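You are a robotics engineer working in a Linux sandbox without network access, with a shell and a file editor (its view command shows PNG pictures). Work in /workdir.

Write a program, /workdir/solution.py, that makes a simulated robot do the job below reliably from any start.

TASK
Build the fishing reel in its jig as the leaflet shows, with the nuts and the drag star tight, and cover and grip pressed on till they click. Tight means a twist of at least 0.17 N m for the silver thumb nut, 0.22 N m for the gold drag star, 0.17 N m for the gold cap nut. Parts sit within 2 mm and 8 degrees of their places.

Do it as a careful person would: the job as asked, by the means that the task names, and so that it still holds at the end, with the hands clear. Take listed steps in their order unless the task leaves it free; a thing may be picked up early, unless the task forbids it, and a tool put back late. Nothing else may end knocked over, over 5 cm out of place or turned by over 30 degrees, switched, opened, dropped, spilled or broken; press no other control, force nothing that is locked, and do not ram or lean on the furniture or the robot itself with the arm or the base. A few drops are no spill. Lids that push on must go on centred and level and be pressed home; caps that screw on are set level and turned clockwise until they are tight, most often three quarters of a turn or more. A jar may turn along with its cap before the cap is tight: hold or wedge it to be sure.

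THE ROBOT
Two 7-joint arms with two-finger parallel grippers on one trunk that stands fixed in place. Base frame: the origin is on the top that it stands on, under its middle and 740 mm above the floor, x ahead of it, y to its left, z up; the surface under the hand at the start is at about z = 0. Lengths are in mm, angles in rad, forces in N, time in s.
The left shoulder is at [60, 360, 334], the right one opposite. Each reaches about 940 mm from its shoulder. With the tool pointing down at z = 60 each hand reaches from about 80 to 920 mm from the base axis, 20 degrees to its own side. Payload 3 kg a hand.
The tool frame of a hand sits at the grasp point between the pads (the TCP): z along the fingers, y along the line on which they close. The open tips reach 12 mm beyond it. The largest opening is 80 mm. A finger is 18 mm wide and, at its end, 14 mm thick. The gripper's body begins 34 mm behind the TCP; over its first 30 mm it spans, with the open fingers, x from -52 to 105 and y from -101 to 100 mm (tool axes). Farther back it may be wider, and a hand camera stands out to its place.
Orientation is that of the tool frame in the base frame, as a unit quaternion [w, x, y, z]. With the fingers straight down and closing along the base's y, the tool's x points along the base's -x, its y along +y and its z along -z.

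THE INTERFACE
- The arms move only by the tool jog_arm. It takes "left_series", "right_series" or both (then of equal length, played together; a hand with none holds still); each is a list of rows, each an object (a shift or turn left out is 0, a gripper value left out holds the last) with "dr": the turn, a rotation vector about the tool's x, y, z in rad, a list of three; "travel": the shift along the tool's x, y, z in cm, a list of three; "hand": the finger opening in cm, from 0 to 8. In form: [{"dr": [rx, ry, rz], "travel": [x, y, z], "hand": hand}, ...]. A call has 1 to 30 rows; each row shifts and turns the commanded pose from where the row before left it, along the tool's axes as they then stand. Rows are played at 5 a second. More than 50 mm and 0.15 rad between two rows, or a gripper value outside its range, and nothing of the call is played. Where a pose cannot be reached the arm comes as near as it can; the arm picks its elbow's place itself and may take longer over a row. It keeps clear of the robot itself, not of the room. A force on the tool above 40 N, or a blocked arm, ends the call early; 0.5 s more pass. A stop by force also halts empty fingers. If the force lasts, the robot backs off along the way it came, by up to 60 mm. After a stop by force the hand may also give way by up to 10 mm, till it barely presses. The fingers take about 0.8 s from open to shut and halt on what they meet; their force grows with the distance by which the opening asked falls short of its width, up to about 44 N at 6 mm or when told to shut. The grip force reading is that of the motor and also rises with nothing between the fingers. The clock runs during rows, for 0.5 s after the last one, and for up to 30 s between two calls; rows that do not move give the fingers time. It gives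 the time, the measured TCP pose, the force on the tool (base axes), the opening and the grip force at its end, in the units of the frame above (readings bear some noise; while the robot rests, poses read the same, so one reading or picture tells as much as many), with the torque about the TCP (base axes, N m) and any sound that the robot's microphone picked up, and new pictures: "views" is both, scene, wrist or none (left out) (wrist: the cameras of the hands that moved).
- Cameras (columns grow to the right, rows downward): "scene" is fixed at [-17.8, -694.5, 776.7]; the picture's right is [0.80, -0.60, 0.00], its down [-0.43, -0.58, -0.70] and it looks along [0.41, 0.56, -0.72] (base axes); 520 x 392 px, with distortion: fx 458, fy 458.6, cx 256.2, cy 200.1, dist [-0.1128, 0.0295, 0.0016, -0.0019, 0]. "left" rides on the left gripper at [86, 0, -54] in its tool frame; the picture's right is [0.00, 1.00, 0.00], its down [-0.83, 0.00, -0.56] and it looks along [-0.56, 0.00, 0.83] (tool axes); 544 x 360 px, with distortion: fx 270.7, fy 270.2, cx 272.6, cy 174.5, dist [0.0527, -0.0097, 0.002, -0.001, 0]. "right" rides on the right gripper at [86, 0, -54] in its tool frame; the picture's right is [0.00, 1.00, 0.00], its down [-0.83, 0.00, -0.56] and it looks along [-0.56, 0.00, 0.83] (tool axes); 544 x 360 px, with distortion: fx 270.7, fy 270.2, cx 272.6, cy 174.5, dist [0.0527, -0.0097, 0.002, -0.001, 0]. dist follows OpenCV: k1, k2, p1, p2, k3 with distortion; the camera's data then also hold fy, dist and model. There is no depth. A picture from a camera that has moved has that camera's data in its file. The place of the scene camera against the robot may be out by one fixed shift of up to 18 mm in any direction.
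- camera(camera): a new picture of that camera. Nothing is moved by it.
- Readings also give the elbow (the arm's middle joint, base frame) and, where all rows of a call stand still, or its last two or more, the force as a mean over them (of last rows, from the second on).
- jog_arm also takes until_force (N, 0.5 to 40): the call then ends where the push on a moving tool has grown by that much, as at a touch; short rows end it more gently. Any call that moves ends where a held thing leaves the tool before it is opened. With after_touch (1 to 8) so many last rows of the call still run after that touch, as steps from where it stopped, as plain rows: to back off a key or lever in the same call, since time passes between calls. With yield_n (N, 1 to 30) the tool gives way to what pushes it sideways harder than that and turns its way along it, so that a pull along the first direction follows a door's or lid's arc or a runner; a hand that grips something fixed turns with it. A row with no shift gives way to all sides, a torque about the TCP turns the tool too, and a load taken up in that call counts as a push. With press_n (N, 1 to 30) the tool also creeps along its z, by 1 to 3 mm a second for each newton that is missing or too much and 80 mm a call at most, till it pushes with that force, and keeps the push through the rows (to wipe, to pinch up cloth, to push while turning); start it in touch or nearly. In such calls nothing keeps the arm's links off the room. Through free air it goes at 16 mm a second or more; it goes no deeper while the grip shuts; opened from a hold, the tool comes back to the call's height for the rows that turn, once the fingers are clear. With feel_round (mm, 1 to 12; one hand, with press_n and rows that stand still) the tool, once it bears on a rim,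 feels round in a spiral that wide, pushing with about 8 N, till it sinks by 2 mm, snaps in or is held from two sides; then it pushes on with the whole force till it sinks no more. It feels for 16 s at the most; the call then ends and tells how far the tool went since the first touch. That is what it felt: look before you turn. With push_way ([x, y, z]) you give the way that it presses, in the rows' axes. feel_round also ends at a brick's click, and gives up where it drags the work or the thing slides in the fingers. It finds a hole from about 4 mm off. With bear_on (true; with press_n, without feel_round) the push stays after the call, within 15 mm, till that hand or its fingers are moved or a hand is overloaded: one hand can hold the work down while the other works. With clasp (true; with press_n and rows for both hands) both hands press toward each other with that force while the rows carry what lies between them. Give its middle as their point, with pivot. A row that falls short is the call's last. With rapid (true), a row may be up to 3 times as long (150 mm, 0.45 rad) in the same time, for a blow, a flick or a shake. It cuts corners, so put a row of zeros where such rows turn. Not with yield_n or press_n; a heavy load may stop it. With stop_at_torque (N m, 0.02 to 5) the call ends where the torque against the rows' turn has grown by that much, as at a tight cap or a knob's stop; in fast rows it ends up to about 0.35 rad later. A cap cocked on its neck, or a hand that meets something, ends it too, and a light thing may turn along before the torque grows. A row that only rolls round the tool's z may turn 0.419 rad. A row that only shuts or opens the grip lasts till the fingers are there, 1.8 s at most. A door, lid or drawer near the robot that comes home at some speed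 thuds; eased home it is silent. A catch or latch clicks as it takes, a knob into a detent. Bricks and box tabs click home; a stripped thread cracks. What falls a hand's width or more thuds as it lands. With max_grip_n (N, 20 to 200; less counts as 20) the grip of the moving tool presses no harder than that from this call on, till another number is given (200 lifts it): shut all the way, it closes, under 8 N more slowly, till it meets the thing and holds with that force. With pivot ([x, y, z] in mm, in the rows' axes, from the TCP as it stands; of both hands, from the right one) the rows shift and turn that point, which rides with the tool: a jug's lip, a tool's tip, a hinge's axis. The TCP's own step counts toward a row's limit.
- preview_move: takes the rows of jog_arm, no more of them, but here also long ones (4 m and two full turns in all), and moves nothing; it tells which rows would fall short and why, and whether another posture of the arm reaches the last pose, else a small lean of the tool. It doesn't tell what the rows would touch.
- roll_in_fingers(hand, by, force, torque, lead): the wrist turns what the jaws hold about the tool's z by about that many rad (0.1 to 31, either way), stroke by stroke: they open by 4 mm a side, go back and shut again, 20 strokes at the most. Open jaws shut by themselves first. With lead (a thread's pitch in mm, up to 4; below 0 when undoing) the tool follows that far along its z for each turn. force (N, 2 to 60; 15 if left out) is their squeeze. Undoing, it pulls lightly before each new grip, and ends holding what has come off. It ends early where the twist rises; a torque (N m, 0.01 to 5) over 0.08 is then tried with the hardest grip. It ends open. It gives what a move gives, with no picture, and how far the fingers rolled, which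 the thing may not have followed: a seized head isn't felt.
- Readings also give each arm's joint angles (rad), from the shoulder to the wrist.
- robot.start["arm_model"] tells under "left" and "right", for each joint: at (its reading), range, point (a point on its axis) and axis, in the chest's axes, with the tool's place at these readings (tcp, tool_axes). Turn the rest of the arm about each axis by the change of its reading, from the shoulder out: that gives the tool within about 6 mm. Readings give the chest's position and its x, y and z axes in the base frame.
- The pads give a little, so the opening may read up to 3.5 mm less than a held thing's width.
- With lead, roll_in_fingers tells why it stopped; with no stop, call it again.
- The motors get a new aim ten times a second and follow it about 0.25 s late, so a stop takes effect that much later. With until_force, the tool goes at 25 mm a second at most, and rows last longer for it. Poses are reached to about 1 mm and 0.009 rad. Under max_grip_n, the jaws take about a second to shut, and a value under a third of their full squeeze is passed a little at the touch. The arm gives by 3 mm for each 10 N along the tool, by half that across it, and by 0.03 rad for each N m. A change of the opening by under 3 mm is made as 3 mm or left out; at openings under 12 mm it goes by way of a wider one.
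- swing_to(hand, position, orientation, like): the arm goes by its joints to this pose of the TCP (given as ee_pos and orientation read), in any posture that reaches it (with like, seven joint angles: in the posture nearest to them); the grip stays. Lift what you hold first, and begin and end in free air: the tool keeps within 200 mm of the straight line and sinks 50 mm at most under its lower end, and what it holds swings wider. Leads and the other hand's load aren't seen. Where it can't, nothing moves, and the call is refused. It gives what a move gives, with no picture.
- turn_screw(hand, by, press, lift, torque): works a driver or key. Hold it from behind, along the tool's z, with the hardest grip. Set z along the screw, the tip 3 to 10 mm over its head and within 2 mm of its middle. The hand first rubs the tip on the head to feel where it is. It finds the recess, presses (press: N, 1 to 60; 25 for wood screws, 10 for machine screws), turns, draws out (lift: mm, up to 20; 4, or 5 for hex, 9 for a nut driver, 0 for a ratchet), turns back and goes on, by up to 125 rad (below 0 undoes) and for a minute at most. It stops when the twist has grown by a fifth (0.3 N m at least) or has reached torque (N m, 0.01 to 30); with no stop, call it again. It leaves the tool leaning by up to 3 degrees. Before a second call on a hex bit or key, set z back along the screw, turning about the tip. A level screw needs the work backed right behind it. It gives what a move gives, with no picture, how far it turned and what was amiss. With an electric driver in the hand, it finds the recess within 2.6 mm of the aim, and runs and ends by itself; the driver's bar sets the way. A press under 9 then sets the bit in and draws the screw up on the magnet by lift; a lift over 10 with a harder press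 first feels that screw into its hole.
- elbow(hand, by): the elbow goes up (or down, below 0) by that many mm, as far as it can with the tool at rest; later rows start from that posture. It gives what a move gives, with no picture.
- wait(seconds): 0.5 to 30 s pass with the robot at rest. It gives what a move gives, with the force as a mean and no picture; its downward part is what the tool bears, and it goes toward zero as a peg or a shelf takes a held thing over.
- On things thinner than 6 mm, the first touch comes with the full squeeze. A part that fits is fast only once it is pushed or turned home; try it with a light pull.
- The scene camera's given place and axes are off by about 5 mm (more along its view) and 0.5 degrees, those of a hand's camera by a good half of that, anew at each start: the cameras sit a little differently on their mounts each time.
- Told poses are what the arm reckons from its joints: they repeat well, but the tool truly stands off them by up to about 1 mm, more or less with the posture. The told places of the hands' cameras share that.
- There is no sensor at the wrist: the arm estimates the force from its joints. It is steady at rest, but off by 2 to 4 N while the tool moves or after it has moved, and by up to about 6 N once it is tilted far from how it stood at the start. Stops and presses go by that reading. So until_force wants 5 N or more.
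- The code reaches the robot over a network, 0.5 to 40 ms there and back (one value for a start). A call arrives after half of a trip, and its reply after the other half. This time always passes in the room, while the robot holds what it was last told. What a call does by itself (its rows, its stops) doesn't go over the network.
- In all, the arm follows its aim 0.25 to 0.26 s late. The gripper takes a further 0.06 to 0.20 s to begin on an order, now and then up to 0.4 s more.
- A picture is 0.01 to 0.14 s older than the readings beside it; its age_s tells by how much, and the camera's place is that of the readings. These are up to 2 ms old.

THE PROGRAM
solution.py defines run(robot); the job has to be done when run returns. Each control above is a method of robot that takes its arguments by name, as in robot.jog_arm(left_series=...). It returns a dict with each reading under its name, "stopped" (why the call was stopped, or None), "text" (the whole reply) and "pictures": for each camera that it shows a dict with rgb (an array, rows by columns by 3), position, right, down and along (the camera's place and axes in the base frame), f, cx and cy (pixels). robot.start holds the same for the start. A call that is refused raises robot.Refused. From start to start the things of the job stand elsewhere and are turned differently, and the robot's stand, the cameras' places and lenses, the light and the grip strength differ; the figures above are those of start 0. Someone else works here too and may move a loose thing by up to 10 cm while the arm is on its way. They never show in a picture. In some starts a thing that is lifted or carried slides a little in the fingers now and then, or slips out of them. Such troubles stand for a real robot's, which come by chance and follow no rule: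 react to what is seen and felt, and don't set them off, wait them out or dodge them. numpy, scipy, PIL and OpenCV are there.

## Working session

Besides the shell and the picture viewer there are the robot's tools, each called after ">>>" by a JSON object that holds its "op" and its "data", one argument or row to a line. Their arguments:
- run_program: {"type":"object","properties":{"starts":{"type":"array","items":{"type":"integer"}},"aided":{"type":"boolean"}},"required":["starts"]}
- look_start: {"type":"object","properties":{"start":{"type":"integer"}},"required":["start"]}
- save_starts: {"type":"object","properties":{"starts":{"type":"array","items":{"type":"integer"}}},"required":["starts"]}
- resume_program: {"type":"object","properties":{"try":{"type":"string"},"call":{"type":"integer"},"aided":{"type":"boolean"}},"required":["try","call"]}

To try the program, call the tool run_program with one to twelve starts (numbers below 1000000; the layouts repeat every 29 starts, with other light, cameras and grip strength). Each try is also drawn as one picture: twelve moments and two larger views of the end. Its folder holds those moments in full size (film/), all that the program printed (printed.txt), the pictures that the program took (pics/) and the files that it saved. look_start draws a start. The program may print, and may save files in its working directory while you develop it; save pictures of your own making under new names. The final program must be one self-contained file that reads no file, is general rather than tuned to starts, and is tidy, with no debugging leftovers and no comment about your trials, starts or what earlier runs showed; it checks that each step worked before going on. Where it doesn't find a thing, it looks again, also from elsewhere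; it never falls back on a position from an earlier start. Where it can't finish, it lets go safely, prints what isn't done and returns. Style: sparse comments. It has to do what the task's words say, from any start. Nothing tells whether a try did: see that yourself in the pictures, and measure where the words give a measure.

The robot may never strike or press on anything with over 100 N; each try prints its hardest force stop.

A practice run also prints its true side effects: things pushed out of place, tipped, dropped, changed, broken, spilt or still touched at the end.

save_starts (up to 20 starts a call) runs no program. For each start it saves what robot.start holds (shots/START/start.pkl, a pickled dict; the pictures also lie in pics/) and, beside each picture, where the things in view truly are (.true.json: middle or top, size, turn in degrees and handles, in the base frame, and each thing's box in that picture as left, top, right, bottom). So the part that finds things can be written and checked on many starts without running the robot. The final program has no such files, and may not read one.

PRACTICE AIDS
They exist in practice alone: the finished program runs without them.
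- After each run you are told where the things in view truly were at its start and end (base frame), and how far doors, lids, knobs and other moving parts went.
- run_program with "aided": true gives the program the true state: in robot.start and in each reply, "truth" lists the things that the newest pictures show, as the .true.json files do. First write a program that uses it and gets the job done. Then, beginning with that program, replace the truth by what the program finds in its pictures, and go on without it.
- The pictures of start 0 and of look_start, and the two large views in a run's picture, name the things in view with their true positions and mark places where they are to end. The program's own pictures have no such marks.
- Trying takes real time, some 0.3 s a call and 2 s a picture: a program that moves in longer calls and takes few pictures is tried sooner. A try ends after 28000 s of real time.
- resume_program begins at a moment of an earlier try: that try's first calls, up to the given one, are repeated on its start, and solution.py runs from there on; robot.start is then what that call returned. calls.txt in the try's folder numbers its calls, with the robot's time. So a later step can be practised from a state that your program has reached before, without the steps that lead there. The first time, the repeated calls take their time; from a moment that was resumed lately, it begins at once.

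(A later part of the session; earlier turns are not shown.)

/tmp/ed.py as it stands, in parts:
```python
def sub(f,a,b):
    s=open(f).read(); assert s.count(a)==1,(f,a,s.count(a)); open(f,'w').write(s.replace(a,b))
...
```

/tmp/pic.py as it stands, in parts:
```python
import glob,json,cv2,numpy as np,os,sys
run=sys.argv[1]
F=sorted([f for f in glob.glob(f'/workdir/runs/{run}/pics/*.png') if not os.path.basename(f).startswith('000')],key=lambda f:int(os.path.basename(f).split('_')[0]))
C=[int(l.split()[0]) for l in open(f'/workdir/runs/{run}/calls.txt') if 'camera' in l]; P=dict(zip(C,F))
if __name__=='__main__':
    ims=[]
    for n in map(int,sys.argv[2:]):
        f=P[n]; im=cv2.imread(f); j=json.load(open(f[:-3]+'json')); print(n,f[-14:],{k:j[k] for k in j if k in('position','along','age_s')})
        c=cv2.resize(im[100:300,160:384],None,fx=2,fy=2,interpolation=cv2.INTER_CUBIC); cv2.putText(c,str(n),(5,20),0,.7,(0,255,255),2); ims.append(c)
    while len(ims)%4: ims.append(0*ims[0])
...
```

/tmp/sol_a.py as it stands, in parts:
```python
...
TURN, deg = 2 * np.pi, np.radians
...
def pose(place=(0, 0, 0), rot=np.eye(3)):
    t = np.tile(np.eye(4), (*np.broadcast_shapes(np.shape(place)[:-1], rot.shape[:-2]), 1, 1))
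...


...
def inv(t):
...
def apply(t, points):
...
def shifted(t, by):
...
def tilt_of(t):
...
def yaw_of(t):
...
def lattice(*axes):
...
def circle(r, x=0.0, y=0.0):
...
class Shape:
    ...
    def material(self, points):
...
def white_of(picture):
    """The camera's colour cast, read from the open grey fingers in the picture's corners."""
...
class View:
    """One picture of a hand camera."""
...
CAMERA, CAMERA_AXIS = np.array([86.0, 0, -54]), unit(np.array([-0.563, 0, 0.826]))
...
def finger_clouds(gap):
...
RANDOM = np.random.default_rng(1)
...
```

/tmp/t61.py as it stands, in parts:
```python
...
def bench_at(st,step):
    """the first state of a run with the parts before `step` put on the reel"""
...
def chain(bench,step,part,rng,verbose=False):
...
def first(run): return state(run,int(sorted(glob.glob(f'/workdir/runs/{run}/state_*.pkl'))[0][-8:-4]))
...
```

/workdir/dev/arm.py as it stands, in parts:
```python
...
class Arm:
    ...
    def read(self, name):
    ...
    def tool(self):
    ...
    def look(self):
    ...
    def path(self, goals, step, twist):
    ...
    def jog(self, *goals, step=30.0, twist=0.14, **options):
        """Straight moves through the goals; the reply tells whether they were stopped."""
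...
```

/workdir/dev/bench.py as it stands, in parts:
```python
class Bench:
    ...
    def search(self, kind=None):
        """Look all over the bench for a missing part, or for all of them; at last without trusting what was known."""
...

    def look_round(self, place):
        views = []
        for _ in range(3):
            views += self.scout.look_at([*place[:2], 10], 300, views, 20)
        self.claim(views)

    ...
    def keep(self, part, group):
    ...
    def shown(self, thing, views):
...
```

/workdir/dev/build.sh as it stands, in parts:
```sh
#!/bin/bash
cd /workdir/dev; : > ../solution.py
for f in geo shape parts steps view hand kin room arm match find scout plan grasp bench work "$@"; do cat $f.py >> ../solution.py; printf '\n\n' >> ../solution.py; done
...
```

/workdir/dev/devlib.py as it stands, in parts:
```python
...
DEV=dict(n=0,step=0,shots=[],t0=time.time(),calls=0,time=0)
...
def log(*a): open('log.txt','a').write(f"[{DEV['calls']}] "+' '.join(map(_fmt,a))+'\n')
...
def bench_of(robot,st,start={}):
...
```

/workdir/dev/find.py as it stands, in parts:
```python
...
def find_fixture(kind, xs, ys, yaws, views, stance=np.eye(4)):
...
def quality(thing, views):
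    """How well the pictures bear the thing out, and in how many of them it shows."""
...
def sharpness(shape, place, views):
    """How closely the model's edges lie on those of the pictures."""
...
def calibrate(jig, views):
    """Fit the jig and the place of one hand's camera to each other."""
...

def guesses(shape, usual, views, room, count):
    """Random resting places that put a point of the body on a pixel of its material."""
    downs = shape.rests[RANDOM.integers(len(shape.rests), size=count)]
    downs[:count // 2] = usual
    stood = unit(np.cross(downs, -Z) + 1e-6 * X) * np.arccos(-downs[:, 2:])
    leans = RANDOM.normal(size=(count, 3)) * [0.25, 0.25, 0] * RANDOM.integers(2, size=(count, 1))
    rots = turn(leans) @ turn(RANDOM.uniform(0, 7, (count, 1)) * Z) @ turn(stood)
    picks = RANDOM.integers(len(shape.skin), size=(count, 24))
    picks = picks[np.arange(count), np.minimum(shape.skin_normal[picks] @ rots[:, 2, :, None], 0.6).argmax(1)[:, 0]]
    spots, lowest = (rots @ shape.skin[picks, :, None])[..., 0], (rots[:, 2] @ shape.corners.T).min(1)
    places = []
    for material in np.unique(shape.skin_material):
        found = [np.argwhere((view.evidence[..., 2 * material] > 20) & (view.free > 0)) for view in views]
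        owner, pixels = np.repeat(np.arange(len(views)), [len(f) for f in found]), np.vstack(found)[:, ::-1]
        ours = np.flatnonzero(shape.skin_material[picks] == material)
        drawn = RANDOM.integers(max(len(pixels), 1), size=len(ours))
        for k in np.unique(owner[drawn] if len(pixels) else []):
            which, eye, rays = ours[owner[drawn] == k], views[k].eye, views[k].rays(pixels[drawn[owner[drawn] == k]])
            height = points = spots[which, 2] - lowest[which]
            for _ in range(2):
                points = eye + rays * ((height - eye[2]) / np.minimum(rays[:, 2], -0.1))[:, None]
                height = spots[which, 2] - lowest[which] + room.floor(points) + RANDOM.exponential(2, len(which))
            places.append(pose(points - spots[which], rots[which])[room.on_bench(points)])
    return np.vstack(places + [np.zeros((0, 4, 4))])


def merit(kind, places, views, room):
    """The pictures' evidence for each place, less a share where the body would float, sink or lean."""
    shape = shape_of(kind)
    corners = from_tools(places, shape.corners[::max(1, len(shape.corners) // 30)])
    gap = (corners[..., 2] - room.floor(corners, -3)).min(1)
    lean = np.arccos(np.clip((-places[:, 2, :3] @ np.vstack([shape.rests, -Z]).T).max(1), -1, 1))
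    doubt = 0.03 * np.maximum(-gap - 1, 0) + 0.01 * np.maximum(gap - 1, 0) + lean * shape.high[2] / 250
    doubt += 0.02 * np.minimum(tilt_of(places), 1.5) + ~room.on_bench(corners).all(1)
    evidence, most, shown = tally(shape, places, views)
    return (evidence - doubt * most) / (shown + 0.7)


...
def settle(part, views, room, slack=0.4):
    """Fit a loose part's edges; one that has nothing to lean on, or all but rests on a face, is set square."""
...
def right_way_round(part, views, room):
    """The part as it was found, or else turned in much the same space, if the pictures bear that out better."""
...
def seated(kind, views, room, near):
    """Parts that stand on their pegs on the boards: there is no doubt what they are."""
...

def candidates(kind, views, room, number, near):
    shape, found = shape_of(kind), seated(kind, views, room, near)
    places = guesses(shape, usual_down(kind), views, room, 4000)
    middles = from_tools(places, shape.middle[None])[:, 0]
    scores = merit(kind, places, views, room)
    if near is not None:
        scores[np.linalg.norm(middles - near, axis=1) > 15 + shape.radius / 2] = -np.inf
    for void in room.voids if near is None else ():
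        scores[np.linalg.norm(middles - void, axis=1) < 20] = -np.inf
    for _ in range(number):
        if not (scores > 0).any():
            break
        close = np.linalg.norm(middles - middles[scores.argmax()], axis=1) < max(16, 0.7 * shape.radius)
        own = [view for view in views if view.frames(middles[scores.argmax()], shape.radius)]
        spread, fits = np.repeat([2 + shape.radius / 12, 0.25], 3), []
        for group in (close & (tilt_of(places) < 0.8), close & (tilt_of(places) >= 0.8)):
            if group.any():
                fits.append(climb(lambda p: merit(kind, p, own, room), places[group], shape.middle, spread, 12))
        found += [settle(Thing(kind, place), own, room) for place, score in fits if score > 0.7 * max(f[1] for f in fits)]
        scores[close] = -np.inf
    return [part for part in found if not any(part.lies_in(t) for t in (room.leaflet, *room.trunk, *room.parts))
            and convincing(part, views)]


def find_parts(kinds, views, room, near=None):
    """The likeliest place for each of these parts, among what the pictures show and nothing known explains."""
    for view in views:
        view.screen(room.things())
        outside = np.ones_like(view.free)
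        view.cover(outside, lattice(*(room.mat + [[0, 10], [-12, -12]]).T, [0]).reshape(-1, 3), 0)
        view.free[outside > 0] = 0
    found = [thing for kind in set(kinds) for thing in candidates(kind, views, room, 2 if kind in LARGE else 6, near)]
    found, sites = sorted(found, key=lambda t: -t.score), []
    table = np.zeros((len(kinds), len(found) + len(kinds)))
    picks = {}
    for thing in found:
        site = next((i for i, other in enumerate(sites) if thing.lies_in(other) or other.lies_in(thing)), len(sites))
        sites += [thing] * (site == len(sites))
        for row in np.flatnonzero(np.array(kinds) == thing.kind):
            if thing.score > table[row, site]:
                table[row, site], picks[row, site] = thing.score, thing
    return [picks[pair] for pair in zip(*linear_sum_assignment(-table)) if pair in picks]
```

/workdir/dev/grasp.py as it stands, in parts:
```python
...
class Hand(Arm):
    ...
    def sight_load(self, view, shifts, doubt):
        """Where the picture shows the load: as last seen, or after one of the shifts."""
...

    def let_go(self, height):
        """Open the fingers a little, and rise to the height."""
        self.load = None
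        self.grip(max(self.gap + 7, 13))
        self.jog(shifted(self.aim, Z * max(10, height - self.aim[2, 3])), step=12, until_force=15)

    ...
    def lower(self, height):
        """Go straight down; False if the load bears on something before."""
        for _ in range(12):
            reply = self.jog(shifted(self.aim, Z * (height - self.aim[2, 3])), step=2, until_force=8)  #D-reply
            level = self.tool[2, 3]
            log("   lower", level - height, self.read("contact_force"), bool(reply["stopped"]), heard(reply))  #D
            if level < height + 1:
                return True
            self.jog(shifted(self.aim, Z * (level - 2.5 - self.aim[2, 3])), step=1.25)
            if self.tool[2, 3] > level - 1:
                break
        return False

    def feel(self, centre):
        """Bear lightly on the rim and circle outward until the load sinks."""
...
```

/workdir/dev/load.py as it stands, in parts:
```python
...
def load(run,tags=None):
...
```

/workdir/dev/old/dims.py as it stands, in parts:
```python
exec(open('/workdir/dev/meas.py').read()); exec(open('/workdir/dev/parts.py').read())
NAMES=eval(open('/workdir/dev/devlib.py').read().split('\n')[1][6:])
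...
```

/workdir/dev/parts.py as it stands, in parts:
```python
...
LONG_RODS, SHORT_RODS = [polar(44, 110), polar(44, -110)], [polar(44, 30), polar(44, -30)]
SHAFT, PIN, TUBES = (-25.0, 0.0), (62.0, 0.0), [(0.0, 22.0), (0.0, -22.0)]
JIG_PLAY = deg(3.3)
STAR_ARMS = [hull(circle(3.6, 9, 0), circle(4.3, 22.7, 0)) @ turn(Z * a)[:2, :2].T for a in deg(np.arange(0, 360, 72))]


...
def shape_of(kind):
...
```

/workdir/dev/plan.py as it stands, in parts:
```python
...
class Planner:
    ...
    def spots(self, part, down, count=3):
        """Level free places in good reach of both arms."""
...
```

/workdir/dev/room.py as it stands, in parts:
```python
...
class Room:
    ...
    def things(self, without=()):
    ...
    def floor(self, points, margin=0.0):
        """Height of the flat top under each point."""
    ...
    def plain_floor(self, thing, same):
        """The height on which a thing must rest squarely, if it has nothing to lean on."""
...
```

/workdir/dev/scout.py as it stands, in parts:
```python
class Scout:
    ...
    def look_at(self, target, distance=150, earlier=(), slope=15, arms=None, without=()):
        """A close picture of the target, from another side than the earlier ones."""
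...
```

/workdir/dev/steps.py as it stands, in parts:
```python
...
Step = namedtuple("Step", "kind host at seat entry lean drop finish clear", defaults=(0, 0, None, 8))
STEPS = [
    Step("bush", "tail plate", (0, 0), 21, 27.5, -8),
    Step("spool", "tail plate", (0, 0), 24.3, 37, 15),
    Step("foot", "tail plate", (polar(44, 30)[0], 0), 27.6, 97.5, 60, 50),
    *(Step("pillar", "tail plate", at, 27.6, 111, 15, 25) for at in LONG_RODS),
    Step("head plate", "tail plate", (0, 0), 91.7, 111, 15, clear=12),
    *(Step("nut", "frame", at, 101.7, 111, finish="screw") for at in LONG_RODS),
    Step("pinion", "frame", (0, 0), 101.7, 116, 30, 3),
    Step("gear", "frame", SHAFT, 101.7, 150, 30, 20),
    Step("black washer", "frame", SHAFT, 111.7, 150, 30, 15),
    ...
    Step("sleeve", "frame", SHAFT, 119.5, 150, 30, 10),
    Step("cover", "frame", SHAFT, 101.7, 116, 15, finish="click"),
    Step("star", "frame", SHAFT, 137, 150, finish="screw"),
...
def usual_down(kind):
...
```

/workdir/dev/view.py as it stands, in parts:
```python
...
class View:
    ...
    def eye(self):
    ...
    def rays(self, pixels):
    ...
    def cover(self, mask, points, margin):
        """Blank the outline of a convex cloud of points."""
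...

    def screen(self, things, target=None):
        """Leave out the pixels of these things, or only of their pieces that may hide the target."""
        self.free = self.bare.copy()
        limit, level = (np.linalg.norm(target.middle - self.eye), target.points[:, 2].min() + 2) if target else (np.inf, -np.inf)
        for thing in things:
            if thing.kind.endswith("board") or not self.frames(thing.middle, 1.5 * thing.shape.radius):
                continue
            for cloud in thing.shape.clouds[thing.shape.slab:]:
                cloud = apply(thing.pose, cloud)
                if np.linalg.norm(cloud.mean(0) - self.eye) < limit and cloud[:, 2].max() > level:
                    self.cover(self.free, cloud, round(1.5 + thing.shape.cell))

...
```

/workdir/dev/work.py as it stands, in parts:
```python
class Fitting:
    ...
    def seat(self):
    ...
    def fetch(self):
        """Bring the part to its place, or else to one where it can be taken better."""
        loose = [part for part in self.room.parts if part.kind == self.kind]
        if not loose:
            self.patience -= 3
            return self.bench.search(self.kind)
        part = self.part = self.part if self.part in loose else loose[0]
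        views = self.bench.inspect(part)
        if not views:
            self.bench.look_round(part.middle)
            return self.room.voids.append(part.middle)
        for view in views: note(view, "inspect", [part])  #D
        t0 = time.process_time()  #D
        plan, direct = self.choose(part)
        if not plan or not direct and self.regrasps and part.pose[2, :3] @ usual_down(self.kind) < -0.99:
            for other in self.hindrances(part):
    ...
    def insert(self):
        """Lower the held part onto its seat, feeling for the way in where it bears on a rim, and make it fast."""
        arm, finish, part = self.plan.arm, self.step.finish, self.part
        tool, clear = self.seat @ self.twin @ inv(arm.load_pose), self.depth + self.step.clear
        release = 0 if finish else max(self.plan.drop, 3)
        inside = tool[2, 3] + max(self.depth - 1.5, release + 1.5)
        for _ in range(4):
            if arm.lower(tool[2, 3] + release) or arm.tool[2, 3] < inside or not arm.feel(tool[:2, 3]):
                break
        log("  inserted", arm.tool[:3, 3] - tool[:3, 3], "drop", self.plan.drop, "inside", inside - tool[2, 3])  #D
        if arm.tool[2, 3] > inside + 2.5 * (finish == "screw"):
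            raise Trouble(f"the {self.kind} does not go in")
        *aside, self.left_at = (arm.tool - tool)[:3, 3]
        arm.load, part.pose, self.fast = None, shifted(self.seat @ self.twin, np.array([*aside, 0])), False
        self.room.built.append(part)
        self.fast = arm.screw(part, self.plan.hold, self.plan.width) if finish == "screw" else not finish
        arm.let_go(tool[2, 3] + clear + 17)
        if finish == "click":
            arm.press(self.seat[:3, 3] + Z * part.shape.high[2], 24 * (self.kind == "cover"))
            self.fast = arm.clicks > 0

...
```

```bash
cd /workdir/dev; mkdir -p old/ctx12 && cp *.py old/ctx12/; cat /tmp/ed.py; cat > /tmp/e1.py <<'E'
import sys; sys.path.insert(0,'/tmp')
from ed import *
import os; os.chdir('/workdir/dev')
sub('steps.py','''    *(Step("nut", "frame", at, 101.7, 111, finish="screw") for at in LONG_RODS),
    Step("pinion", "frame", (0, 0), 101.7, 116, 30, 3),
    Step("gear", "frame", SHAFT, 101.7, 150, 30, 20),''','''    *(Step("nut", "frame", at, DECK, 110.5, finish="screw") for at in LONG_RODS),
    Step("pinion", "frame", (0, 0), DECK, 116, 30, 3),
    Step("gear", "frame", SHAFT, DECK, 150, 30, 20),''')
sub('steps.py','''Step("cover", "frame", SHAFT, 101.7,''','''Step("cover", "frame", SHAFT, DECK,''')
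sub('parts.py','''JIG_PLAY = deg(3.3)
''','''JIG_PLAY = deg(3.3)
DECK = 101.7  # height of the fitted head plate's top
''')
sub('view.py','''    def screen(self, things, target=None):
        """Leave out the pixels of these things, or only of their pieces that may hide the target."""
        self.free = self.bare.copy()
        limit, level = (np.linalg.norm(target.middle - self.eye), target.points[:, 2].min() + 2) if target else (np.inf, -np.inf)
''','''    def screen(self, things, target=None, level=-np.inf):
        """Leave out the pixels of these things' pieces over the level, or only of those that may hide the target."""
        self.free = self.bare.copy()
        limit, level = (np.linalg.norm(target.middle - self.eye), target.points[:, 2].min() + 2) if target else (np.inf, level)
''')
sub('find.py','''def guesses(shape, usual, views, room, count):
    """Random resting places that put a point of the body on a pixel of its material."""''','''def guesses(shape, usual, views, room, count, level):
    """Random resting places, not under the level, that put a point of the body on a pixel of its material."""''')
sub('find.py','''            height = points = spots[which, 2] - lowest[which]
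            for _ in range(2):
                points = eye + rays * ((height - eye[2]) / np.minimum(rays[:, 2], -0.1))[:, None]
                height = spots[which, 2] - lowest[which] + room.floor(points) + RANDOM.exponential(2, len(which))
''','''            rise = spots[which, 2] - lowest[which]
            height = points = rise + level
            for _ in range(2):
                points = eye + rays * ((height - eye[2]) / np.minimum(rays[:, 2], -0.1))[:, None]
                height = rise + np.maximum(room.floor(points), level) + RANDOM.exponential(2, len(which))
''')
sub('find.py','''    gap = (corners[..., 2] - room.floor(corners, -3)).min(1)
''','''    over_deck = corners[..., 2].min(1) - DECK
    gap = np.where(over_deck > -15, over_deck, (corners[..., 2] - room.floor(corners, -3)).min(1))
''')
sub('find.py','''def candidates(kind, views, room, number, near):
    shape, found = shape_of(kind), seated(kind, views, room, near)
    places = guesses(shape, usual_down(kind), views, room, 4000)
''','''def aloft(place):
    return place is not None and place[2] > DECK - 5


def candidates(kind, views, room, number, near):
    shape, found = shape_of(kind), seated(kind, views, room, near)
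    places = guesses(shape, usual_down(kind), views, room, 4000, DECK * aloft(near))
''')
sub('find.py','''axis=1) > 15 + shape.radius / 2] = -np.inf''','''axis=1) > (55 if aloft(near) else 15 + shape.radius / 2)] = -np.inf''')
sub('find.py','''        view.screen(room.things())
        outside = np.ones_like(view.free)
        view.cover(outside, lattice(*(room.mat + [[0, 10], [-12, -12]]).T, [0]).reshape(-1, 3), 0)
''','''        view.screen(room.things(), level=DECK + 2 if aloft(near) else -np.inf)
        outside = np.ones_like(view.free)
        view.cover(outside, region, 0)
''')
sub('find.py','''nothing known explains."""
    for view in views:
''','''nothing known explains."""
    region = lattice(*(room.mat + [[0, 10], [-12, -12]]).T, [0]).reshape(-1, 3)
    if aloft(near):
        region = np.vstack([np.c_[circle(62, *room.jig.pose[:2, 3]), np.full(20, DECK + rise)] for rise in (0, 30)])
    for view in views:
''')
sub('bench.py','''    def look_round(self, place):''','''    def search_deck(self, kind, seat):
        """Look for a missing part on top of the head plate, away from its seat."""
        top, views = np.array([*self.room.jig.pose[:2, 3], DECK + 8]), []
        for _ in range(4):
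            views += self.scout.look_at(top, 200, views, 25, without=self.room.built)
        for part in find_parts([kind], views, self.room, top) if views else ():
            log("  on deck", kind, part.middle, sharpness(part.shape, part.pose, views), quality(part, views))  #D
            if sharpness(part.shape, part.pose, views) > 0.17 and np.linalg.norm((part.pose - seat)[:2, 3]) > 8:
                self.keep(part, self.room.parts)

    def look_round(self, place):''')
sub('work.py','''            self.patience -= 3
            return self.bench.search(self.kind)''','''            self.patience -= 3
            if self.step.seat >= DECK:
                self.bench.search_deck(self.kind, self.seat)
            return self.bench.search(self.kind)''')
sub('work.py','''            if arm.lower(tool[2, 3] + release) or arm.tool[2, 3] < inside or not arm.feel(tool[:2, 3]):
                break
''','''            arm.lower(tool[2, 3] + release)
            if arm.tool[2, 3] + (finish == "screw" and arm.pushed_back()) < inside or not arm.feel(tool[:2, 3]):
                break
''')
sub('grasp.py','''    def let_go(self, height):''','''    def pushed_back(self):
        """How far a picture shows the load to have been pushed up between the pads."""
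        seen = self.sight_load(self.look(), np.outer(np.arange(-8, 0), Z), 0.1)
        rise = apply(self.load_seen, self.load.shape.middle)[2] - apply(seen, self.load.shape.middle)[2]
        log("   pushed back", rise, DEV["marks"])  #D
        return rise * (rise > 1.1)

    def let_go(self, height):''')
sub('grasp.py','''        """Go straight down; False if the load bears on something before."""''','''        """Go straight down to the height, or till the load bears on something."""''')
sub('grasp.py','''            if level < height + 1:
                return True
            self.jog(shifted(self.aim, Z * (level - 2.5 - self.aim[2, 3])), step=1.25)
            if self.tool[2, 3] > level - 1:
                break
        return False
''','''            if level < height + 1:
                break
            self.jog(shifted(self.aim, Z * (level - 2.5 - self.aim[2, 3])), step=1.25)
            if self.tool[2, 3] > level - 1:
                break
''')
E
python3 /tmp/e1.py; grep -n "lower(" *.py | grep -v final_v1; grep -n "def circle" -A3 *.py | head -5; cat build.sh devlib.py | head -90; cat hand.py | head -12; sed -n 1,60p /tmp/t61.py
```

```text
def sub(f,a,b):
    s=open(f).read(); assert s.count(a)==1,(f,a,s.count(a)); open(f,'w').write(s.replace(a,b))
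def between(f,a,b,new):
    s=open(f).read(); i=s.index(a); j=s.index(b,i) if b else len(s); open(f,'w').write(s[:i]+new+s[j:])
grasp.py:94:    def lower(self, height):
work.py:202:            arm.lower(tool[2, 3] + release)
work.py:342:            arm.lower(15)
final_v1.py:92:def circle(r, x=0.0, y=0.0):
final_v1.py-93-    a = np.linspace(0, TURN, int(np.clip(4 * r, 20, 120)), endpoint=False)
final_v1.py-94-    return np.c_[x + r * np.cos(a), y + r * np.sin(a)]
final_v1.py-95-
--
#!/bin/bash
cd /workdir/dev; : > ../solution.py
for f in geo shape parts steps view hand kin room arm match find scout plan grasp bench work "$@"; do cat $f.py >> ../solution.py; printf '\n\n' >> ../solution.py; done
python3 -m py_compile ../solution.py
import pickle, time, traceback, glob, os, sys
np.set_printoptions(suppress=True, precision=2, legacy='1.25', linewidth=200)
NAMES={'brass spool bush':'bush','green braid spool':'spool','reel foot':'foot','frame pillar':'pillar','reel head plate':'head plate','steel pinion':'pinion','brass main gear':'gear','black drag washer':'black washer','steel drag washer':'steel washer','flanged drag sleeve':'sleeve','crank arm':'crank','silver thumb nut':'nut','black gear cover':'cover','gold drag star':'star','gold cap nut':'cap','black crank grip':'grip','reel tail plate':'tail plate'}
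DEV=dict(n=0,step=0,shots=[],t0=time.time(),calls=0,time=0)
def _fmt(a):
    if isinstance(a,(float,np.floating)): return f'{a:.2f}'
    if isinstance(a,(list,tuple)): return '('+' '.join(map(_fmt,a))+')'
    if isinstance(a,np.ndarray): return _fmt(a.tolist())
    return str(a)
def log(*a): open('log.txt','a').write(f"[{DEV['calls']}] "+' '.join(map(_fmt,a))+'\n')
def truth(kind,jig): return [(t['centre']-jig[:3,3],t['size']) for t in DEV['last'].get('truth') or [] if NAMES.get(t['name'])==kind and np.linalg.norm((t['centre']-jig[:3,3])[:2])<70]
def reel_truth(): return [(NAMES.get(t['name']),t['centre'],t['yaw'],t['tilt']) for t in DEV.get('truth') or [] if NAMES.get(t['name']) in('crank','cap','head plate','grip','star')]
def heard(reply): return {k:v for k,v in reply.items() if not k.startswith(('left','right','chest','stopped','time_s','text','pictures','truth'))} or ''
def yaws(kind,arm): return [(t['centre'],t['yaw'],t['tilt']) for t in DEV.get('truth') or [] if NAMES.get(t['name'])==kind and np.linalg.norm((t['centre']-arm.tool[:3,3]))<60]
_call=Arm.call
def _c(self,name,**kw):
    try: r=_call(self,name,**kw)
    except Trouble as e:
        open('trace.txt','a').write(f"  refused {self.hand} {name} {_fmt(kw.get('position',''))} like {_fmt(kw.get('like',''))} from {_fmt(self.joints)} {e}\n"); raise
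    DEV['calls']+=1; DEV['last']=r; DEV['truth']=r.get('truth') or DEV.get('truth')
    if name!='camera':
        o={k:(len(v) if k.endswith('series') else _fmt(v)) for k,v in kw.items() if k not in('hand','orientation')}
        open('trace.txt','a').write(f"{DEV['calls']} {r.get('time_s')} {self.hand} {name} {o} -> {_fmt(self.tool[:3,3])} q {_fmt(self.joints)} F {_fmt(self.read('contact_force'))} gap {self.gap} {heard(r)} {(r['stopped'] or '')[:110]}\n")
    if r.get('stopped') and ('limit' in r['stopped'] or 'block' in r['stopped']): log('!! FORCE',DEV['calls'],self.hand,name,r['stopped'][:120])
    return r
Arm.call=_c
_look=Arm.look
def _rec(self):
    v=_look(self); p=dict(DEV['last']['pictures'][self.hand]); v.raw=p['rgb']; v.n=DEV['n']; DEV['n']+=1
    DEV['shots'].append(dict(p,n=v.n,hand=self.hand,tool=v.tool,gap=v.gap,mount=self.mount.copy(),white=self.white,bare=np.packbits(v.bare),truth=DEV['last'].get('truth'),notes=[],load=self.load and (self.load.kind,self.load_pose))); v.rec=DEV['shots'][-1]
    return v
Arm.look=_rec
def note(view,tag,things): view.rec['notes'].append((tag,[(t.kind,t.pose.copy()) for t in things]))
def flush():
    if DEV['shots']: pickle.dump(DEV['shots'],open(f"shots_{DEV['step']:02d}_{DEV['shots'][0]['n']:03d}.pkl",'wb')); DEV['shots']=[]
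def off_truth(thing,tool=None):
    k={'frame':'head plate'}.get(thing.kind,thing.kind); T=[t for t in DEV.get('truth') or [] if NAMES.get(t['name'])==k]
    if not T: return '-'
    t=min(T,key=lambda t:np.linalg.norm(t['centre']-thing.middle)); d=t['centre']-thing.middle
    return '<'+' '.join(f'{x:.1f}' for x in (d if tool is None else d@tool[:3,:3]))+f" y{t['yaw']} t{t['tilt']}>"
def peek(arm,kind,do):
    if not do or not DEV.get('truth'): return ''
    arm.call('camera',camera=arm.hand); return yaws(kind,arm)
def checkpoint(bench):
    import resource
    bench.arms[0].call('wait',seconds=0.5)
    rd=bench.arms[0].readings; room=bench.room; T=lambda ts:[(t.kind,t.pose) for t in ts]
    st=dict(step=DEV['step'],calls=DEV['calls'],n=DEV['n'],rd={k:v for k,v in rd.items() if k!='pictures'},jig=room.jig.pose,leaflet=room.leaflet.pose,boards=T(room.boards),parts=T(room.parts),built=T(room.built),mat=room.mat,missing=bench.missing,
            arms=[(a.mount,a.white,a.aim) for a in bench.arms],tag='step')
    pickle.dump(st,open(f"state_{DEV['calls']:04d}.pkl",'wb')); log('== STEP',DEV['step'],STEPS[min(DEV['step'],18)].kind,'t',rd['time_s'],'real',time.time()-DEV['t0'],'cpu',time.process_time(),'MB',resource.getrusage(0).ru_maxrss//1000)
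def bench_of(robot,st,start={}):
    class R:
        Refused=getattr(robot,'Refused',Exception)
        def __getattr__(s,k): return getattr(robot,k)
    R.start=dict({**st['rd'],**start},pictures={h:dict(rgb=np.full((360,544,3),99,np.uint8)) for h in('left','right')})
    bench=make_bench(R()); room=bench.room; U=lambda ts:[Thing(k,p) for k,p,*_ in ts]
    room.jig,room.leaflet,room.boards,room.parts,room.built,room.mat=Thing('jig',st['jig']),Thing('leaflet',st['leaflet']),U(st['boards']),U(st['parts']),U(st['built']),st['mat']; bench.missing=st['missing']
    if not any(t.kind=='tail plate' for t in room.built): room.built=[Thing('tail plate',st['jig'])]+[Thing('frame',t.pose) if t.kind=='head plate' else t for t in room.built]
    for a,(m,w,aim,*_) in zip(bench.arms,st['arms']): a.mount,a.white,a.aim=m,w,aim
    return bench
def restore(robot):
    here=os.path.basename(os.getcwd()); pat='*start'+here.split('start')[1] if 'start' in here else '*'
    S=[pickle.load(open(f,'rb')) for f in sorted(glob.glob(f'/workdir/runs/{pat}/state_*.pkl'),key=os.path.getmtime)[::-1][:1500]]
    st=min(S,key=lambda s:abs(s['rd']['time_s']-robot.start['time_s'])/50+sum(np.abs(np.array(s['rd'][k])-robot.start[k]).sum() for k in ('left_joint angles','right_joint angles') if k in robot.start))
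    DEV.update(step=st['step'],calls=st['calls'],n=st['n']); log('resumed',st['step'],st['calls'],st['rd']['time_s'],robot.start.get('time_s'),os.getcwd())
    return bench_of(robot,st,{k:v for k,v in robot.start.items() if k!='pictures'})
CAMERA, CAMERA_AXIS = np.array([86.0, 0, -54]), unit(np.array([-0.563, 0, 0.826]))

# Boxes in the tool frame: middle, half sizes, pitch. A finger's y counts from its pad.
BODY_BOXES = [((0, 0, -44), (18.5, 103, 10), 0), ((0, 0, -65), (21, 104, 11), 0), ((0, 0, -97), (25, 104, 21), 0),
              ((-40, 0, -64), (13, 16.5, 19), 0), ((93, 0, -67), (13, 13, 13), -0.6), ((55, 0, -86), (33, 5, 5), -0.35),
              ((0, 22, -143), (46, 70, 28), 0)]
FINGER_BOXES = [((0, 7.8, 2.1), (9.2, 7.8, 10.1), 0), ((0, 15, -14), (10, 7, 6), 0), ((0, 19, -27), (10.5, 7, 7), 0)]
CORNERS = np.argwhere(np.ones((2, 2, 2))) * 2.0 - 1
BODY_CORNERS = np.vstack([CORNERS * half @ turn(Y * pitch).T + middle for middle, half, pitch in BODY_BOXES])


def box_distance(points, boxes):
# planner on the true hard poses of the dev layouts and on random placements
import os,sys,json; os.makedirs('/tmp/dry',exist_ok=True); os.chdir('/tmp/dry')
exec(open('/workdir/solution.py').read())
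def state(run,call): return pickle.load(open(f'/workdir/runs/{run}/state_{call:04d}.pkl','rb'))
def bench_at(st,step):
    """the first state of a run with the parts before `step` put on the reel"""
    bench=bench_of(object(),st); room=bench.room; tail=room.built[0]
    for sp in STEPS[:step]:
        host=next(t for t in room.built if t.kind==sp.host); p=[p for p in room.parts if p.kind==sp.kind][:1]
        for x in p: room.remove(x)
        at=apply(host.pose,np.array([*sp.at,0])); room.built.append(Thing('frame' if sp.kind=='head plate' else sp.kind,pose([*at[:2],sp.seat])@spin(yaw_of(host.pose))))
    return bench
def chain(bench,step,part,rng,verbose=False):
    f=Fitting(STEPS[step],bench); out=[]
    for i in range(5):
        t0=time.process_time()
        try: plan,direct=f.choose(part)
        except Trouble as e: out.append('FAIL'); return False,out
        out.append(f"{'direct' if direct else 'rest'} c{plan.cost:.1f} {plan.arm.hand[0]} t{np.degrees(tilt_of(plan.goal)):.0f} lean{np.degrees(np.arcsin(plan.pick[2,0])):.0f} cpu{time.process_time()-t0:.0f}")
        if direct: return True,out
        arm=plan.arm; part.pose=plan.pick@inv(plan.hold); bench.room.remove(part); arm.load,arm.load_pose=part,inv(plan.hold)
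        rd=arm.readings; rd[arm.hand+'_finger_gap']=plan.width; rd[arm.hand+'_ee_pos']=plan.pick[:3,3]; rd[arm.hand+'_orientation']=Rotation.from_matrix(plan.pick[:3,:3]).as_quat(scalar_first=True); rd[arm.hand+'_joint angles']=plan.pick_joints
        try: goal,q=f.planner.put_down(arm)
        except Trouble: out.append('NOPLACE'); arm.load=None; bench.room.parts.append(part); return False,out
        arm.load=None; bench.room.parts.append(part); f.regrasps+=1
        out[-1]+=f" -> t{np.degrees(tilt_of(goal)):.0f}"
        down=max(downs_of(part),key=lambda d:max(-(goal@tw)[2,:3]@d for tw in twins(part.kind,2 if part.kind not in SPINS else None)))
        tw=max(twins(part.kind,2 if part.kind not in SPINS else None),key=lambda tw:-(goal@tw)[2,:3]@down); goal=goal@tw
        c=apply(goal,part.shape.middle); P=pose(c,align(goal[:3,:3]@down,-Z))@pose(-c)@goal
        P[2,3]+=bench.room.floor(c)-apply(P,part.shape.corners)[:,2].min(); part.pose=P
    return False,out
def first(run): return state(run,int(sorted(glob.glob(f'/workdir/runs/{run}/state_*.pkl'))[0][-8:-4]))
def drop(bench,part,down,rng,xy=None):
    room=bench.room; jy=room.jig.pose[1,3]; jx=room.jig.pose[0,3]; others=room.points([part]); T=cKDTree(others)
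    for _ in range(999):
        P=spin(rng.uniform(0,7))@pose(rot=align(down,-Z)); c=np.array([jx+rng.uniform(-235,305),jy+rng.uniform(-520,520),0]) if xy is None else np.array([*xy,0.])
        P=shifted(P,c-apply(P,part.shape.middle)*[1,1,0]); C=apply(P,part.shape.corners); h=np.r_[room.floor(C,1),room.floor(C,-1)]
        if np.ptp(h) or h[0]>10: continue
        P[2,3]+=h[0]-C[:,2].min(); pts=apply(P,part.shape.shell); pts=pts[pts[:,2]>h[0]+4] if (pts[:,2]>h[0]+4).any() else pts+4*Z
        o=others[others[:,2]>h[0]+1]
        if xy is None and cKDTree(o[:,:2]).query(pts[:,:2])[0].min()<12: continue
        if any(np.linalg.norm((c-a.chain.point[0])[:2])<130 for a in bench.arms) and xy is None: continue
        if xy is None and (np.linalg.norm(c[:2])<110 or apply(inv(room.leaflet.pose),c)[0]>-20 and abs(apply(inv(room.leaflet.pose),c)[2])<230): continue
        if xy is None:
            L=apply(inv(room.leaflet.pose),c); left=part.kind in('bush','spool','foot','head plate','nut','pillar')
            if not(-80<c[1]<570 if left else -480<c[1]<200) or L[0]>-25-part.shape.radius*0.6 and abs(L[2])<250+part.shape.radius: continue
        part.pose=P; return
    raise RuntimeError
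if __name__=='__main__':
    rng=np.random.default_rng(int(os.environ.get('SEED',0)))
    for run,step,down,xy in (('027_start8',0,None,None),('027_start9',16,-Y,(443,-395)),('027_start0',18,None,None),('027_start14',18,None,None),('027_start5',13,None,None),('027_start5',6,None,None),('027_start5',7,None,None)):
        bench=bench_at(first(run),step); kind=STEPS[step].kind; ps=[p for p in bench.room.parts if p.kind==kind]
        if not ps: ps=[Thing(kind,np.eye(4))]; bench.room.parts+=ps
        part=ps[0]
        if down is not None: drop(bench,part,down,rng,xy)
        print(run,kind,part.middle,np.degrees(tilt_of(part.pose)).round(),*chain(bench,step,part,rng),flush=True)
```

```bash
cd /workdir/dev; cat > /tmp/e2.py <<'E'
import sys; sys.path.insert(0,'/tmp')
from ed import *
sub('find.py','''        region = np.vstack([np.c_[circle(62, *room.jig.pose[:2, 3]), np.full(20, DECK + rise)] for rise in (0, 30)])
''','''        ring = circle(62, *room.jig.pose[:2, 3])
        region = np.vstack([np.c_[ring, np.full(len(ring), DECK + rise)] for rise in (0, 30)])
''')
E
python3 /tmp/e2.py; ./build.sh devlib devrun; cat show.py | head -30; ls ../runs/039_start20/pics | head -50 | tr '\n' ' '; cat ../runs/039_start20/pics/000_left.json; grep camera ../runs/039_start20/calls.txt | head -18 | cut -d' ' -f1 | tr '\n' ' '
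```

```text
# usage: show.py run n1 n2 ... [crop]  -> /tmp/m.png ; without numbers lists the shots
exec(open('/workdir/dev/load.py').read())
np.set_printoptions(suppress=True,legacy='1.25',precision=1,linewidth=200)
def shots(run): return {s['n']:s for f in sorted(glob.glob(f'/workdir/runs/{run}/shots_*.pkl')) for s in pickle.load(open(f,'rb'))}
def view_of(s):
    v=View(s,s['hand'],s['tool'],s['gap'],s['mount'],s['white']); v.s=s; v.bare=np.unpackbits(s['bare']).reshape(360,544); v.free=v.bare.copy(); return v
if __name__=='__main__' and sys.argv[0].endswith('show.py'):
    S=shots(sys.argv[1]); a=sys.argv[2:]; crop='crop' in a; raw='raw' in a; ns=[int(x) for x in a if x.isdigit()]
    if not ns:
        for n,s in S.items():
            if s['notes'] or 'all' in a: print(n,s['hand'],s['tool'][:3,3],[(t,[k for k,_ in th]) for t,th in s['notes']])
    ims=[]
    for n in ns:
        s=S[n]; v=view_of(s); T=[Thing(k,p) for _,th in s['notes'] for k,p in th]
        if crop and T:
            c=v.project(T[0].middle); r=int(np.clip(1.3*T[0].shape.radius*270/np.linalg.norm(T[0].middle-v.eye),35,130)); sc=max(2,round(240/r))
            im=draw(v,[] if raw else T,sc=sc); x,y=np.clip(c,r,v.size-r).astype(int); im=cv2.resize(im[(y-r)*sc:(y+r)*sc,(x-r)*sc:(x+r)*sc],(480,480),interpolation=cv2.INTER_AREA)
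        else: im=draw(v,[] if raw else T)
        im=np.ascontiguousarray(im); cv2.putText(im,f"{n} {' '.join(t for t,_ in s['notes'])}",(4,16),0,0.5,(255,255,0),1); ims.append(im)
    if ims:
        h=max(i.shape[0] for i in ims); w=max(i.shape[1] for i in ims); ims=[np.pad(i,((0,h-i.shape[0]),(0,w-i.shape[1]),(0,0))) for i in ims]; c=min(3,len(ims)) if len(ims)!=4 else 2
        ims+=[0*ims[0]]*(-len(ims)%c); cv2.imwrite('/tmp/m.png',np.vstack([np.hstack(ims[i:i+c]) for i in range(0,len(ims),c)])[...,::-1])
def state(run,call=None):
    f=sorted(glob.glob(f'/workdir/runs/{run}/state_*.pkl')); st=pickle.load(open(f[-1] if call is None else f'/workdir/runs/{run}/state_{call:04d}.pkl','rb'))
    rd=dict(st['rd'],pictures={h:dict(rgb=np.full((360,544,3),99,np.uint8)) for h in('left','right')}); room=Room(); arms=[Arm(None,rd,h,room) for h in('left','right')]; arms[0].other,arms[1].other=arms[::-1]
    U=lambda ts:[Thing(k,p) for k,p,*_ in ts]
    room.jig,room.leaflet,room.boards,room.parts,room.built,room.mat=Thing('jig',st['jig']),Thing('leaflet',st['leaflet']),U(st['boards']),U(st['parts']),U(st['built']),st['mat']
    return room,arms,st
000_left.json 000_left.png 000_right.json 000_right.png 000_scene.json 000_scene.png 007_left.json 007_left.png 009_left.json 009_left.png 013_right.json 013_right.png 015_right.json 015_right.png 020_left.json 020_left.png 023_left.json 023_left.png 026_left.json 026_left.png 030_left.json 030_left.png 033_left.json 033_left.png 040_right.json 040_right.png 042_right.json 042_right.png 045_right.json 045_right.png 048_right.json 048_right.png 051_right.json 051_right.png 054_right.json 054_right.png 056_right.json 056_right.png 059_right.json 059_right.png 061_right.json 061_right.png 064_right.json 064_right.png 067_right.json 067_right.png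 069_right.json 069_right.png 074_left.json 074_left.png {"position": [504.1, 361.7, 402.6], "right": [0.0006, 1.0, -0.0012], "down": [0.827, 0.0002, 0.5622], "along": [0.5622, -0.0013, -0.8271], "f": 270.7, "cx": 272.6, "cy": 174.5, "fy": 270.2, "dist": [0.0527, -0.0097, 0.002, -0.001, 0], "model": "radial", "age_s": 0.048}6 8 11 13 17 19 22 25 27 32 34 36 39 41 43 45 47 49 
```

```bash
cd /workdir/dev; cat > /tmp/t122.py <<'E'
import sys; sys.argv=['x','039_start20']
src=open('/tmp/t61.py').read().split("if __name__")[0]; exec(src)
exec(open('/tmp/pic.py').read().split("if __name__")[0])
def pic(f):
    j=json.load(open(f[:-3]+'json')); j['rgb']=cv2.imread(f)[...,::-1].copy(); return j
M={h:np.eye(4) for h in('left','right')}; W={h:white_of(pic(f'/workdir/runs/{run}/pics/000_{h}.png')) for h in M}
camT=pose(CAMERA,np.c_[Y,np.cross(CAMERA_AXIS,Y),CAMERA_AXIS])
def view(n,gap=80):
    f=P[n]; h='left' if 'left' in f else 'right'; p=pic(f); v=View(p,h,None,gap,M[h],W[h]); v.tool=v.told@inv(camT); v.s=p
    for c in finger_clouds(gap): v.cover(v.bare,apply(v.tool,c),3)
    return v
if __name__=='__main__' and not os.path.exists('/tmp/s20.pkl'):
    ov=[view(n) for n in C[:4]]
    jig=find_fixture("jig", range(150, 480, 12), range(-250, 350, 12), (0, 30, 60), ov)
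    for k in (4,9): print(calibrate(jig,[view(n) for n in C[k:k+5]]))
    pickle.dump((jig.pose,M),open('/tmp/s20.pkl','wb'))
jp,MM=pickle.load(open('/tmp/s20.pkl','rb'))
for h in M: M[h][:]=MM[h]
st=first('037_start58'); d=jp[:3,3]-st['jig'][:3,3]; print(jp[:3,3],np.degrees(yaw_of(jp)),d)
st['jig']=jp; st['leaflet']=shifted(st['leaflet'],d); st['boards']=[(k,shifted(p,d)) for k,p in st['boards']]; st['parts']=[(k,shifted(p,d)) for k,p in st['parts']]; st['built']=[('tail plate',jp)]; st['mat']=st['mat']+[[0,d[1]],d[:2]]
bench=bench_at(st,7); room=bench.room; room.parts=[p for p in room.parts if p.kind!='nut']
print([c for c in C if 600<c<640])
V={n:view(n,13 if 'left' in P[n] else 31) for n in C if 600<n<625}
top=np.array([*jp[:2,3],DECK+8])
for ns in ([604,606,611,613],[606,611,613,615],[611,615],list(V)):
    vs=[V[n] for n in ns]; t0=time.time()
    for p in find_parts(['nut'],vs,room,top):
        print(ns,p.middle,np.degrees(tilt_of(p.pose)).round(),p.pose[:3,2],'sharp',round(sharpness(p.shape,p.pose,vs),2),np.array(quality(p,vs)),round(time.time()-t0,1))
        bench.shown(p,vs); p=right_way_round(settle(p,vs,room),vs,room); print('   ->',p.middle,p.pose[:3,2],round(sharpness(p.shape,p.pose,vs),2),room.plain_floor(p,p))
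room.parts.append(p)
print(chain(bench,7,p,None))
E
time python3 /tmp/t122.py
```

```text
0.4107654666685127
0.41239754387246425
[284.96  99.88  -0.  ] -0.06498438254318441 [ 0.15 98.81 -0.  ]
[604, 606, 611, 613, 615, 617, 619, 621, 626, 628, 632, 634, 636, 639]
[604, 606, 611, 613] [239.23  87.96 114.67] 93.0 [ 0.95  0.31 -0.06] sharp 0.33 [0.66 2.95] 2.3
   -> [239.26  88.05 114.68] [ 0.95  0.31 -0.04] 0.31 None
[606, 611, 613, 615] [239.43  88.1  114.65] 90.0 [ 0.95  0.31 -0.  ] sharp 0.3 [0.68 3.35] 1.6
   -> [239.4   88.02 114.43] [ 0.95  0.31 -0.  ] 0.3 None
[611, 615] [239.11  88.02 115.39] 89.0 [0.95 0.3  0.02] sharp 0.31 [0.71 1.38] 0.9
   -> [238.47  87.86 116.26] [ 0.97  0.26 -0.  ] 0.3 None
[604, 606, 611, 613, 615, 617, 619, 621] [239.13  88.08 114.72] 93.0 [ 0.94  0.32 -0.05] sharp 0.32 [0.72 4.17] 2.7
   -> [239.37  88.01 114.68] [ 0.95  0.31 -0.  ] 0.3 None
(True, ['rest c5.8 r t90 lean15 cpu37 -> t90', 'rest c5.9 l t22 lean-15 cpu10 -> t22', 'direct c0.9 l t0 lean0 cpu1'])
real	1m19.687s
user	1m25.023s
sys	0m0.271s
```

```bash
cd /workdir/dev; cat > /tmp/t123.py <<'E'
# false finds on an empty deck
src=open('/tmp/t61.py').read().split("if __name__")[0]; exec(src)
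def view_of(s):
    v=View(s,s['hand'],s['tool'],s['gap'],s['mount'],s['white']); v.s=s; v.bare=np.unpackbits(s['bare']).reshape(360,544); v.free=v.bare.copy(); return v
for run in sys.argv[1:]:
    sts={}
    for f in sorted(glob.glob(f'/workdir/runs/{run}/state_*.pkl')):
        s=pickle.load(open(f,'rb')); sts[s['step']]=s
    for step in range(6,19):
        if step not in sts: continue
        S=[s for f in sorted(glob.glob(f'/workdir/runs/{run}/shots_{step-1:02d}_*.pkl')) for s in pickle.load(open(f,'rb')) if any(t=='check' for t,_ in s['notes'])]
        vs=[view_of(s) for s in S[-2:]]; bench=bench_of(object(),sts[step]); room=bench.room; kind=STEPS[step].kind
        top=np.array([*room.jig.pose[:2,3],DECK+8]); t0=time.time()
        r=find_parts([kind],vs,room,top)
        print(run,kind,len(vs),[((p.middle-top).round(),round(sharpness(p.shape,p.pose,vs),2),np.array(quality(p,vs))) for p in r],round(time.time()-t0,1),flush=True)
E
(python3 /tmp/t123.py 037_start58 037_start60 > /tmp/a.txt 2>&1 & python3 /tmp/t123.py 037_start67 037_start69 > /tmp/b.txt 2>&1; wait); cat /tmp/a.txt /tmp/b.txt
```

```text
037_start58 nut 2 [(array([15.,  7.,  3.]), 0.17, array([0.58, 1.36]))] 1.2
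037_start58 nut 2 [(array([-23.,  21.,  -1.]), 0.13, array([0.57, 0.8 ]))] 1.1
037_start58 pinion 2 [(array([ 13., -13.,  -2.]), 0.2, array([0.22, 1.68]))] 0.9
037_start58 gear 2 [] 0.5
037_start58 black washer 2 [(array([20., 32.,  2.]), 0.19, array([0.45, 1.27]))] 1.1
037_start58 steel washer 2 [(array([25., 16.,  8.]), 0.2, array([0.42, 1.15]))] 1.5
037_start58 black washer 2 [(array([23.,  6.,  5.]), 0.21, array([0.48, 1.05]))] 1.1
037_start58 sleeve 2 [(array([-10., -10.,   9.]), 0.19, array([0.67, 0.72]))] 1.3
037_start58 cover 2 [(array([16., -2.,  7.]), 0.17, array([0.59, 1.11]))] 1.1
037_start58 star 2 [] 0.7
037_start58 crank 2 [(array([ 21., -13.,  28.]), 0.15, array([0.36, 1.27]))] 0.9
037_start58 cap 2 [] 0.8
037_start58 grip 2 [(array([ 43., -10.,   6.]), 0.17, array([0.38, 1.43]))] 2.7
037_start60 nut 2 [(array([15., 13.,  3.]), 0.15, array([0.59, 1.61]))] 1.5
037_start60 nut 2 [(array([ 39., -10.,   2.]), 0.14, array([0.47, 1.93]))] 2.1
037_start60 pinion 2 [(array([-25., -22.,   1.]), 0.18, array([0.54, 0.57]))] 1.1
037_start60 gear 2 [] 0.4
037_start60 black washer 2 [(array([24.,  6.,  3.]), 0.15, array([0.49, 1.01]))] 1.0
037_start60 steel washer 2 [(array([23.,  4.,  6.]), 0.16, array([0.41, 1.  ]))] 1.4
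037_start60 black washer 2 [(array([24.,  7.,  4.]), 0.14, array([0.45, 1.07]))] 1.1
037_start60 sleeve 2 [(array([ 11., -17.,   4.]), 0.11, array([0.49, 1.4 ]))] 1.1
037_start60 cover 2 [(array([12., -1.,  6.]), 0.11, array([0.6, 1.2]))] 0.7
037_start60 star 2 [] 0.2
037_start60 crank 2 [] 0.4
037_start60 cap 2 [] 0.2
037_start60 grip 2 [(array([25., 27.,  9.]), 0.16, array([0.42, 1.79]))] 1.0
037_start67 nut 2 [(array([-21., -28.,   4.]), 0.1, array([0.46, 1.35]))] 1.6
037_start67 nut 2 [] 0.7
037_start67 pinion 2 [] 1.0
037_start67 gear 2 [] 0.5
037_start67 black washer 2 [(array([-34., -15.,  -6.]), 0.12, array([0.46, 0.79]))] 1.1
037_start67 steel washer 2 [(array([ 23., -20.,   7.]), 0.18, array([0.39, 1.26]))] 1.0
037_start67 black washer 2 [(array([-34., -17.,  -7.]), 0.14, array([0.47, 1.12]))] 1.2
037_start67 sleeve 2 [] 1.2
037_start67 cover 2 [(array([ 20., -17.,   7.]), 0.1, array([0.49, 1.53]))] 1.1
037_start67 star 2 [] 0.7
037_start67 crank 2 [(array([-13., -21.,  27.]), 0.17, array([0.46, 0.55]))] 1.2
037_start67 cap 2 [] 0.8
037_start67 grip 2 [(array([11., 32.,  7.]), 0.12, array([0.4 , 0.95]))] 1.6
037_start69 nut 2 [(array([ 1., 26.,  3.]), 0.09, array([0.53, 1.72]))] 1.1
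037_start69 nut 2 [(array([ 31., -21.,   0.]), 0.1, array([0.38, 1.94]))] 1.2
037_start69 pinion 2 [(array([ 38., -31.,  -0.]), 0.22, array([0.28, 2.  ]))] 1.2
037_start69 gear 2 [] 0.4
037_start69 black washer 2 [(array([ 23., -16.,  -6.]), 0.13, array([0.41, 1.97]))] 1.2
037_start69 steel washer 2 [(array([18.,  8.,  7.]), 0.17, array([0.46, 1.08]))] 1.4
037_start69 black washer 2 [(array([35., -5., -1.]), 0.18, array([0.44, 1.48]))] 1.2
037_start69 sleeve 2 [(array([25., -6.,  3.]), 0.13, array([0.36, 1.89]))] 1.2
037_start69 cover 2 [(array([ 2., -0.,  7.]), 0.09, array([0.65, 1.41]))] 0.7
037_start69 star 2 [] 0.3
037_start69 crank 2 [] 0.6
037_start69 cap 2 [] 0.4
037_start69 grip 2 [(array([  7., -29.,   5.]), 0.16, array([0.51, 1.05]))] 1.2
```

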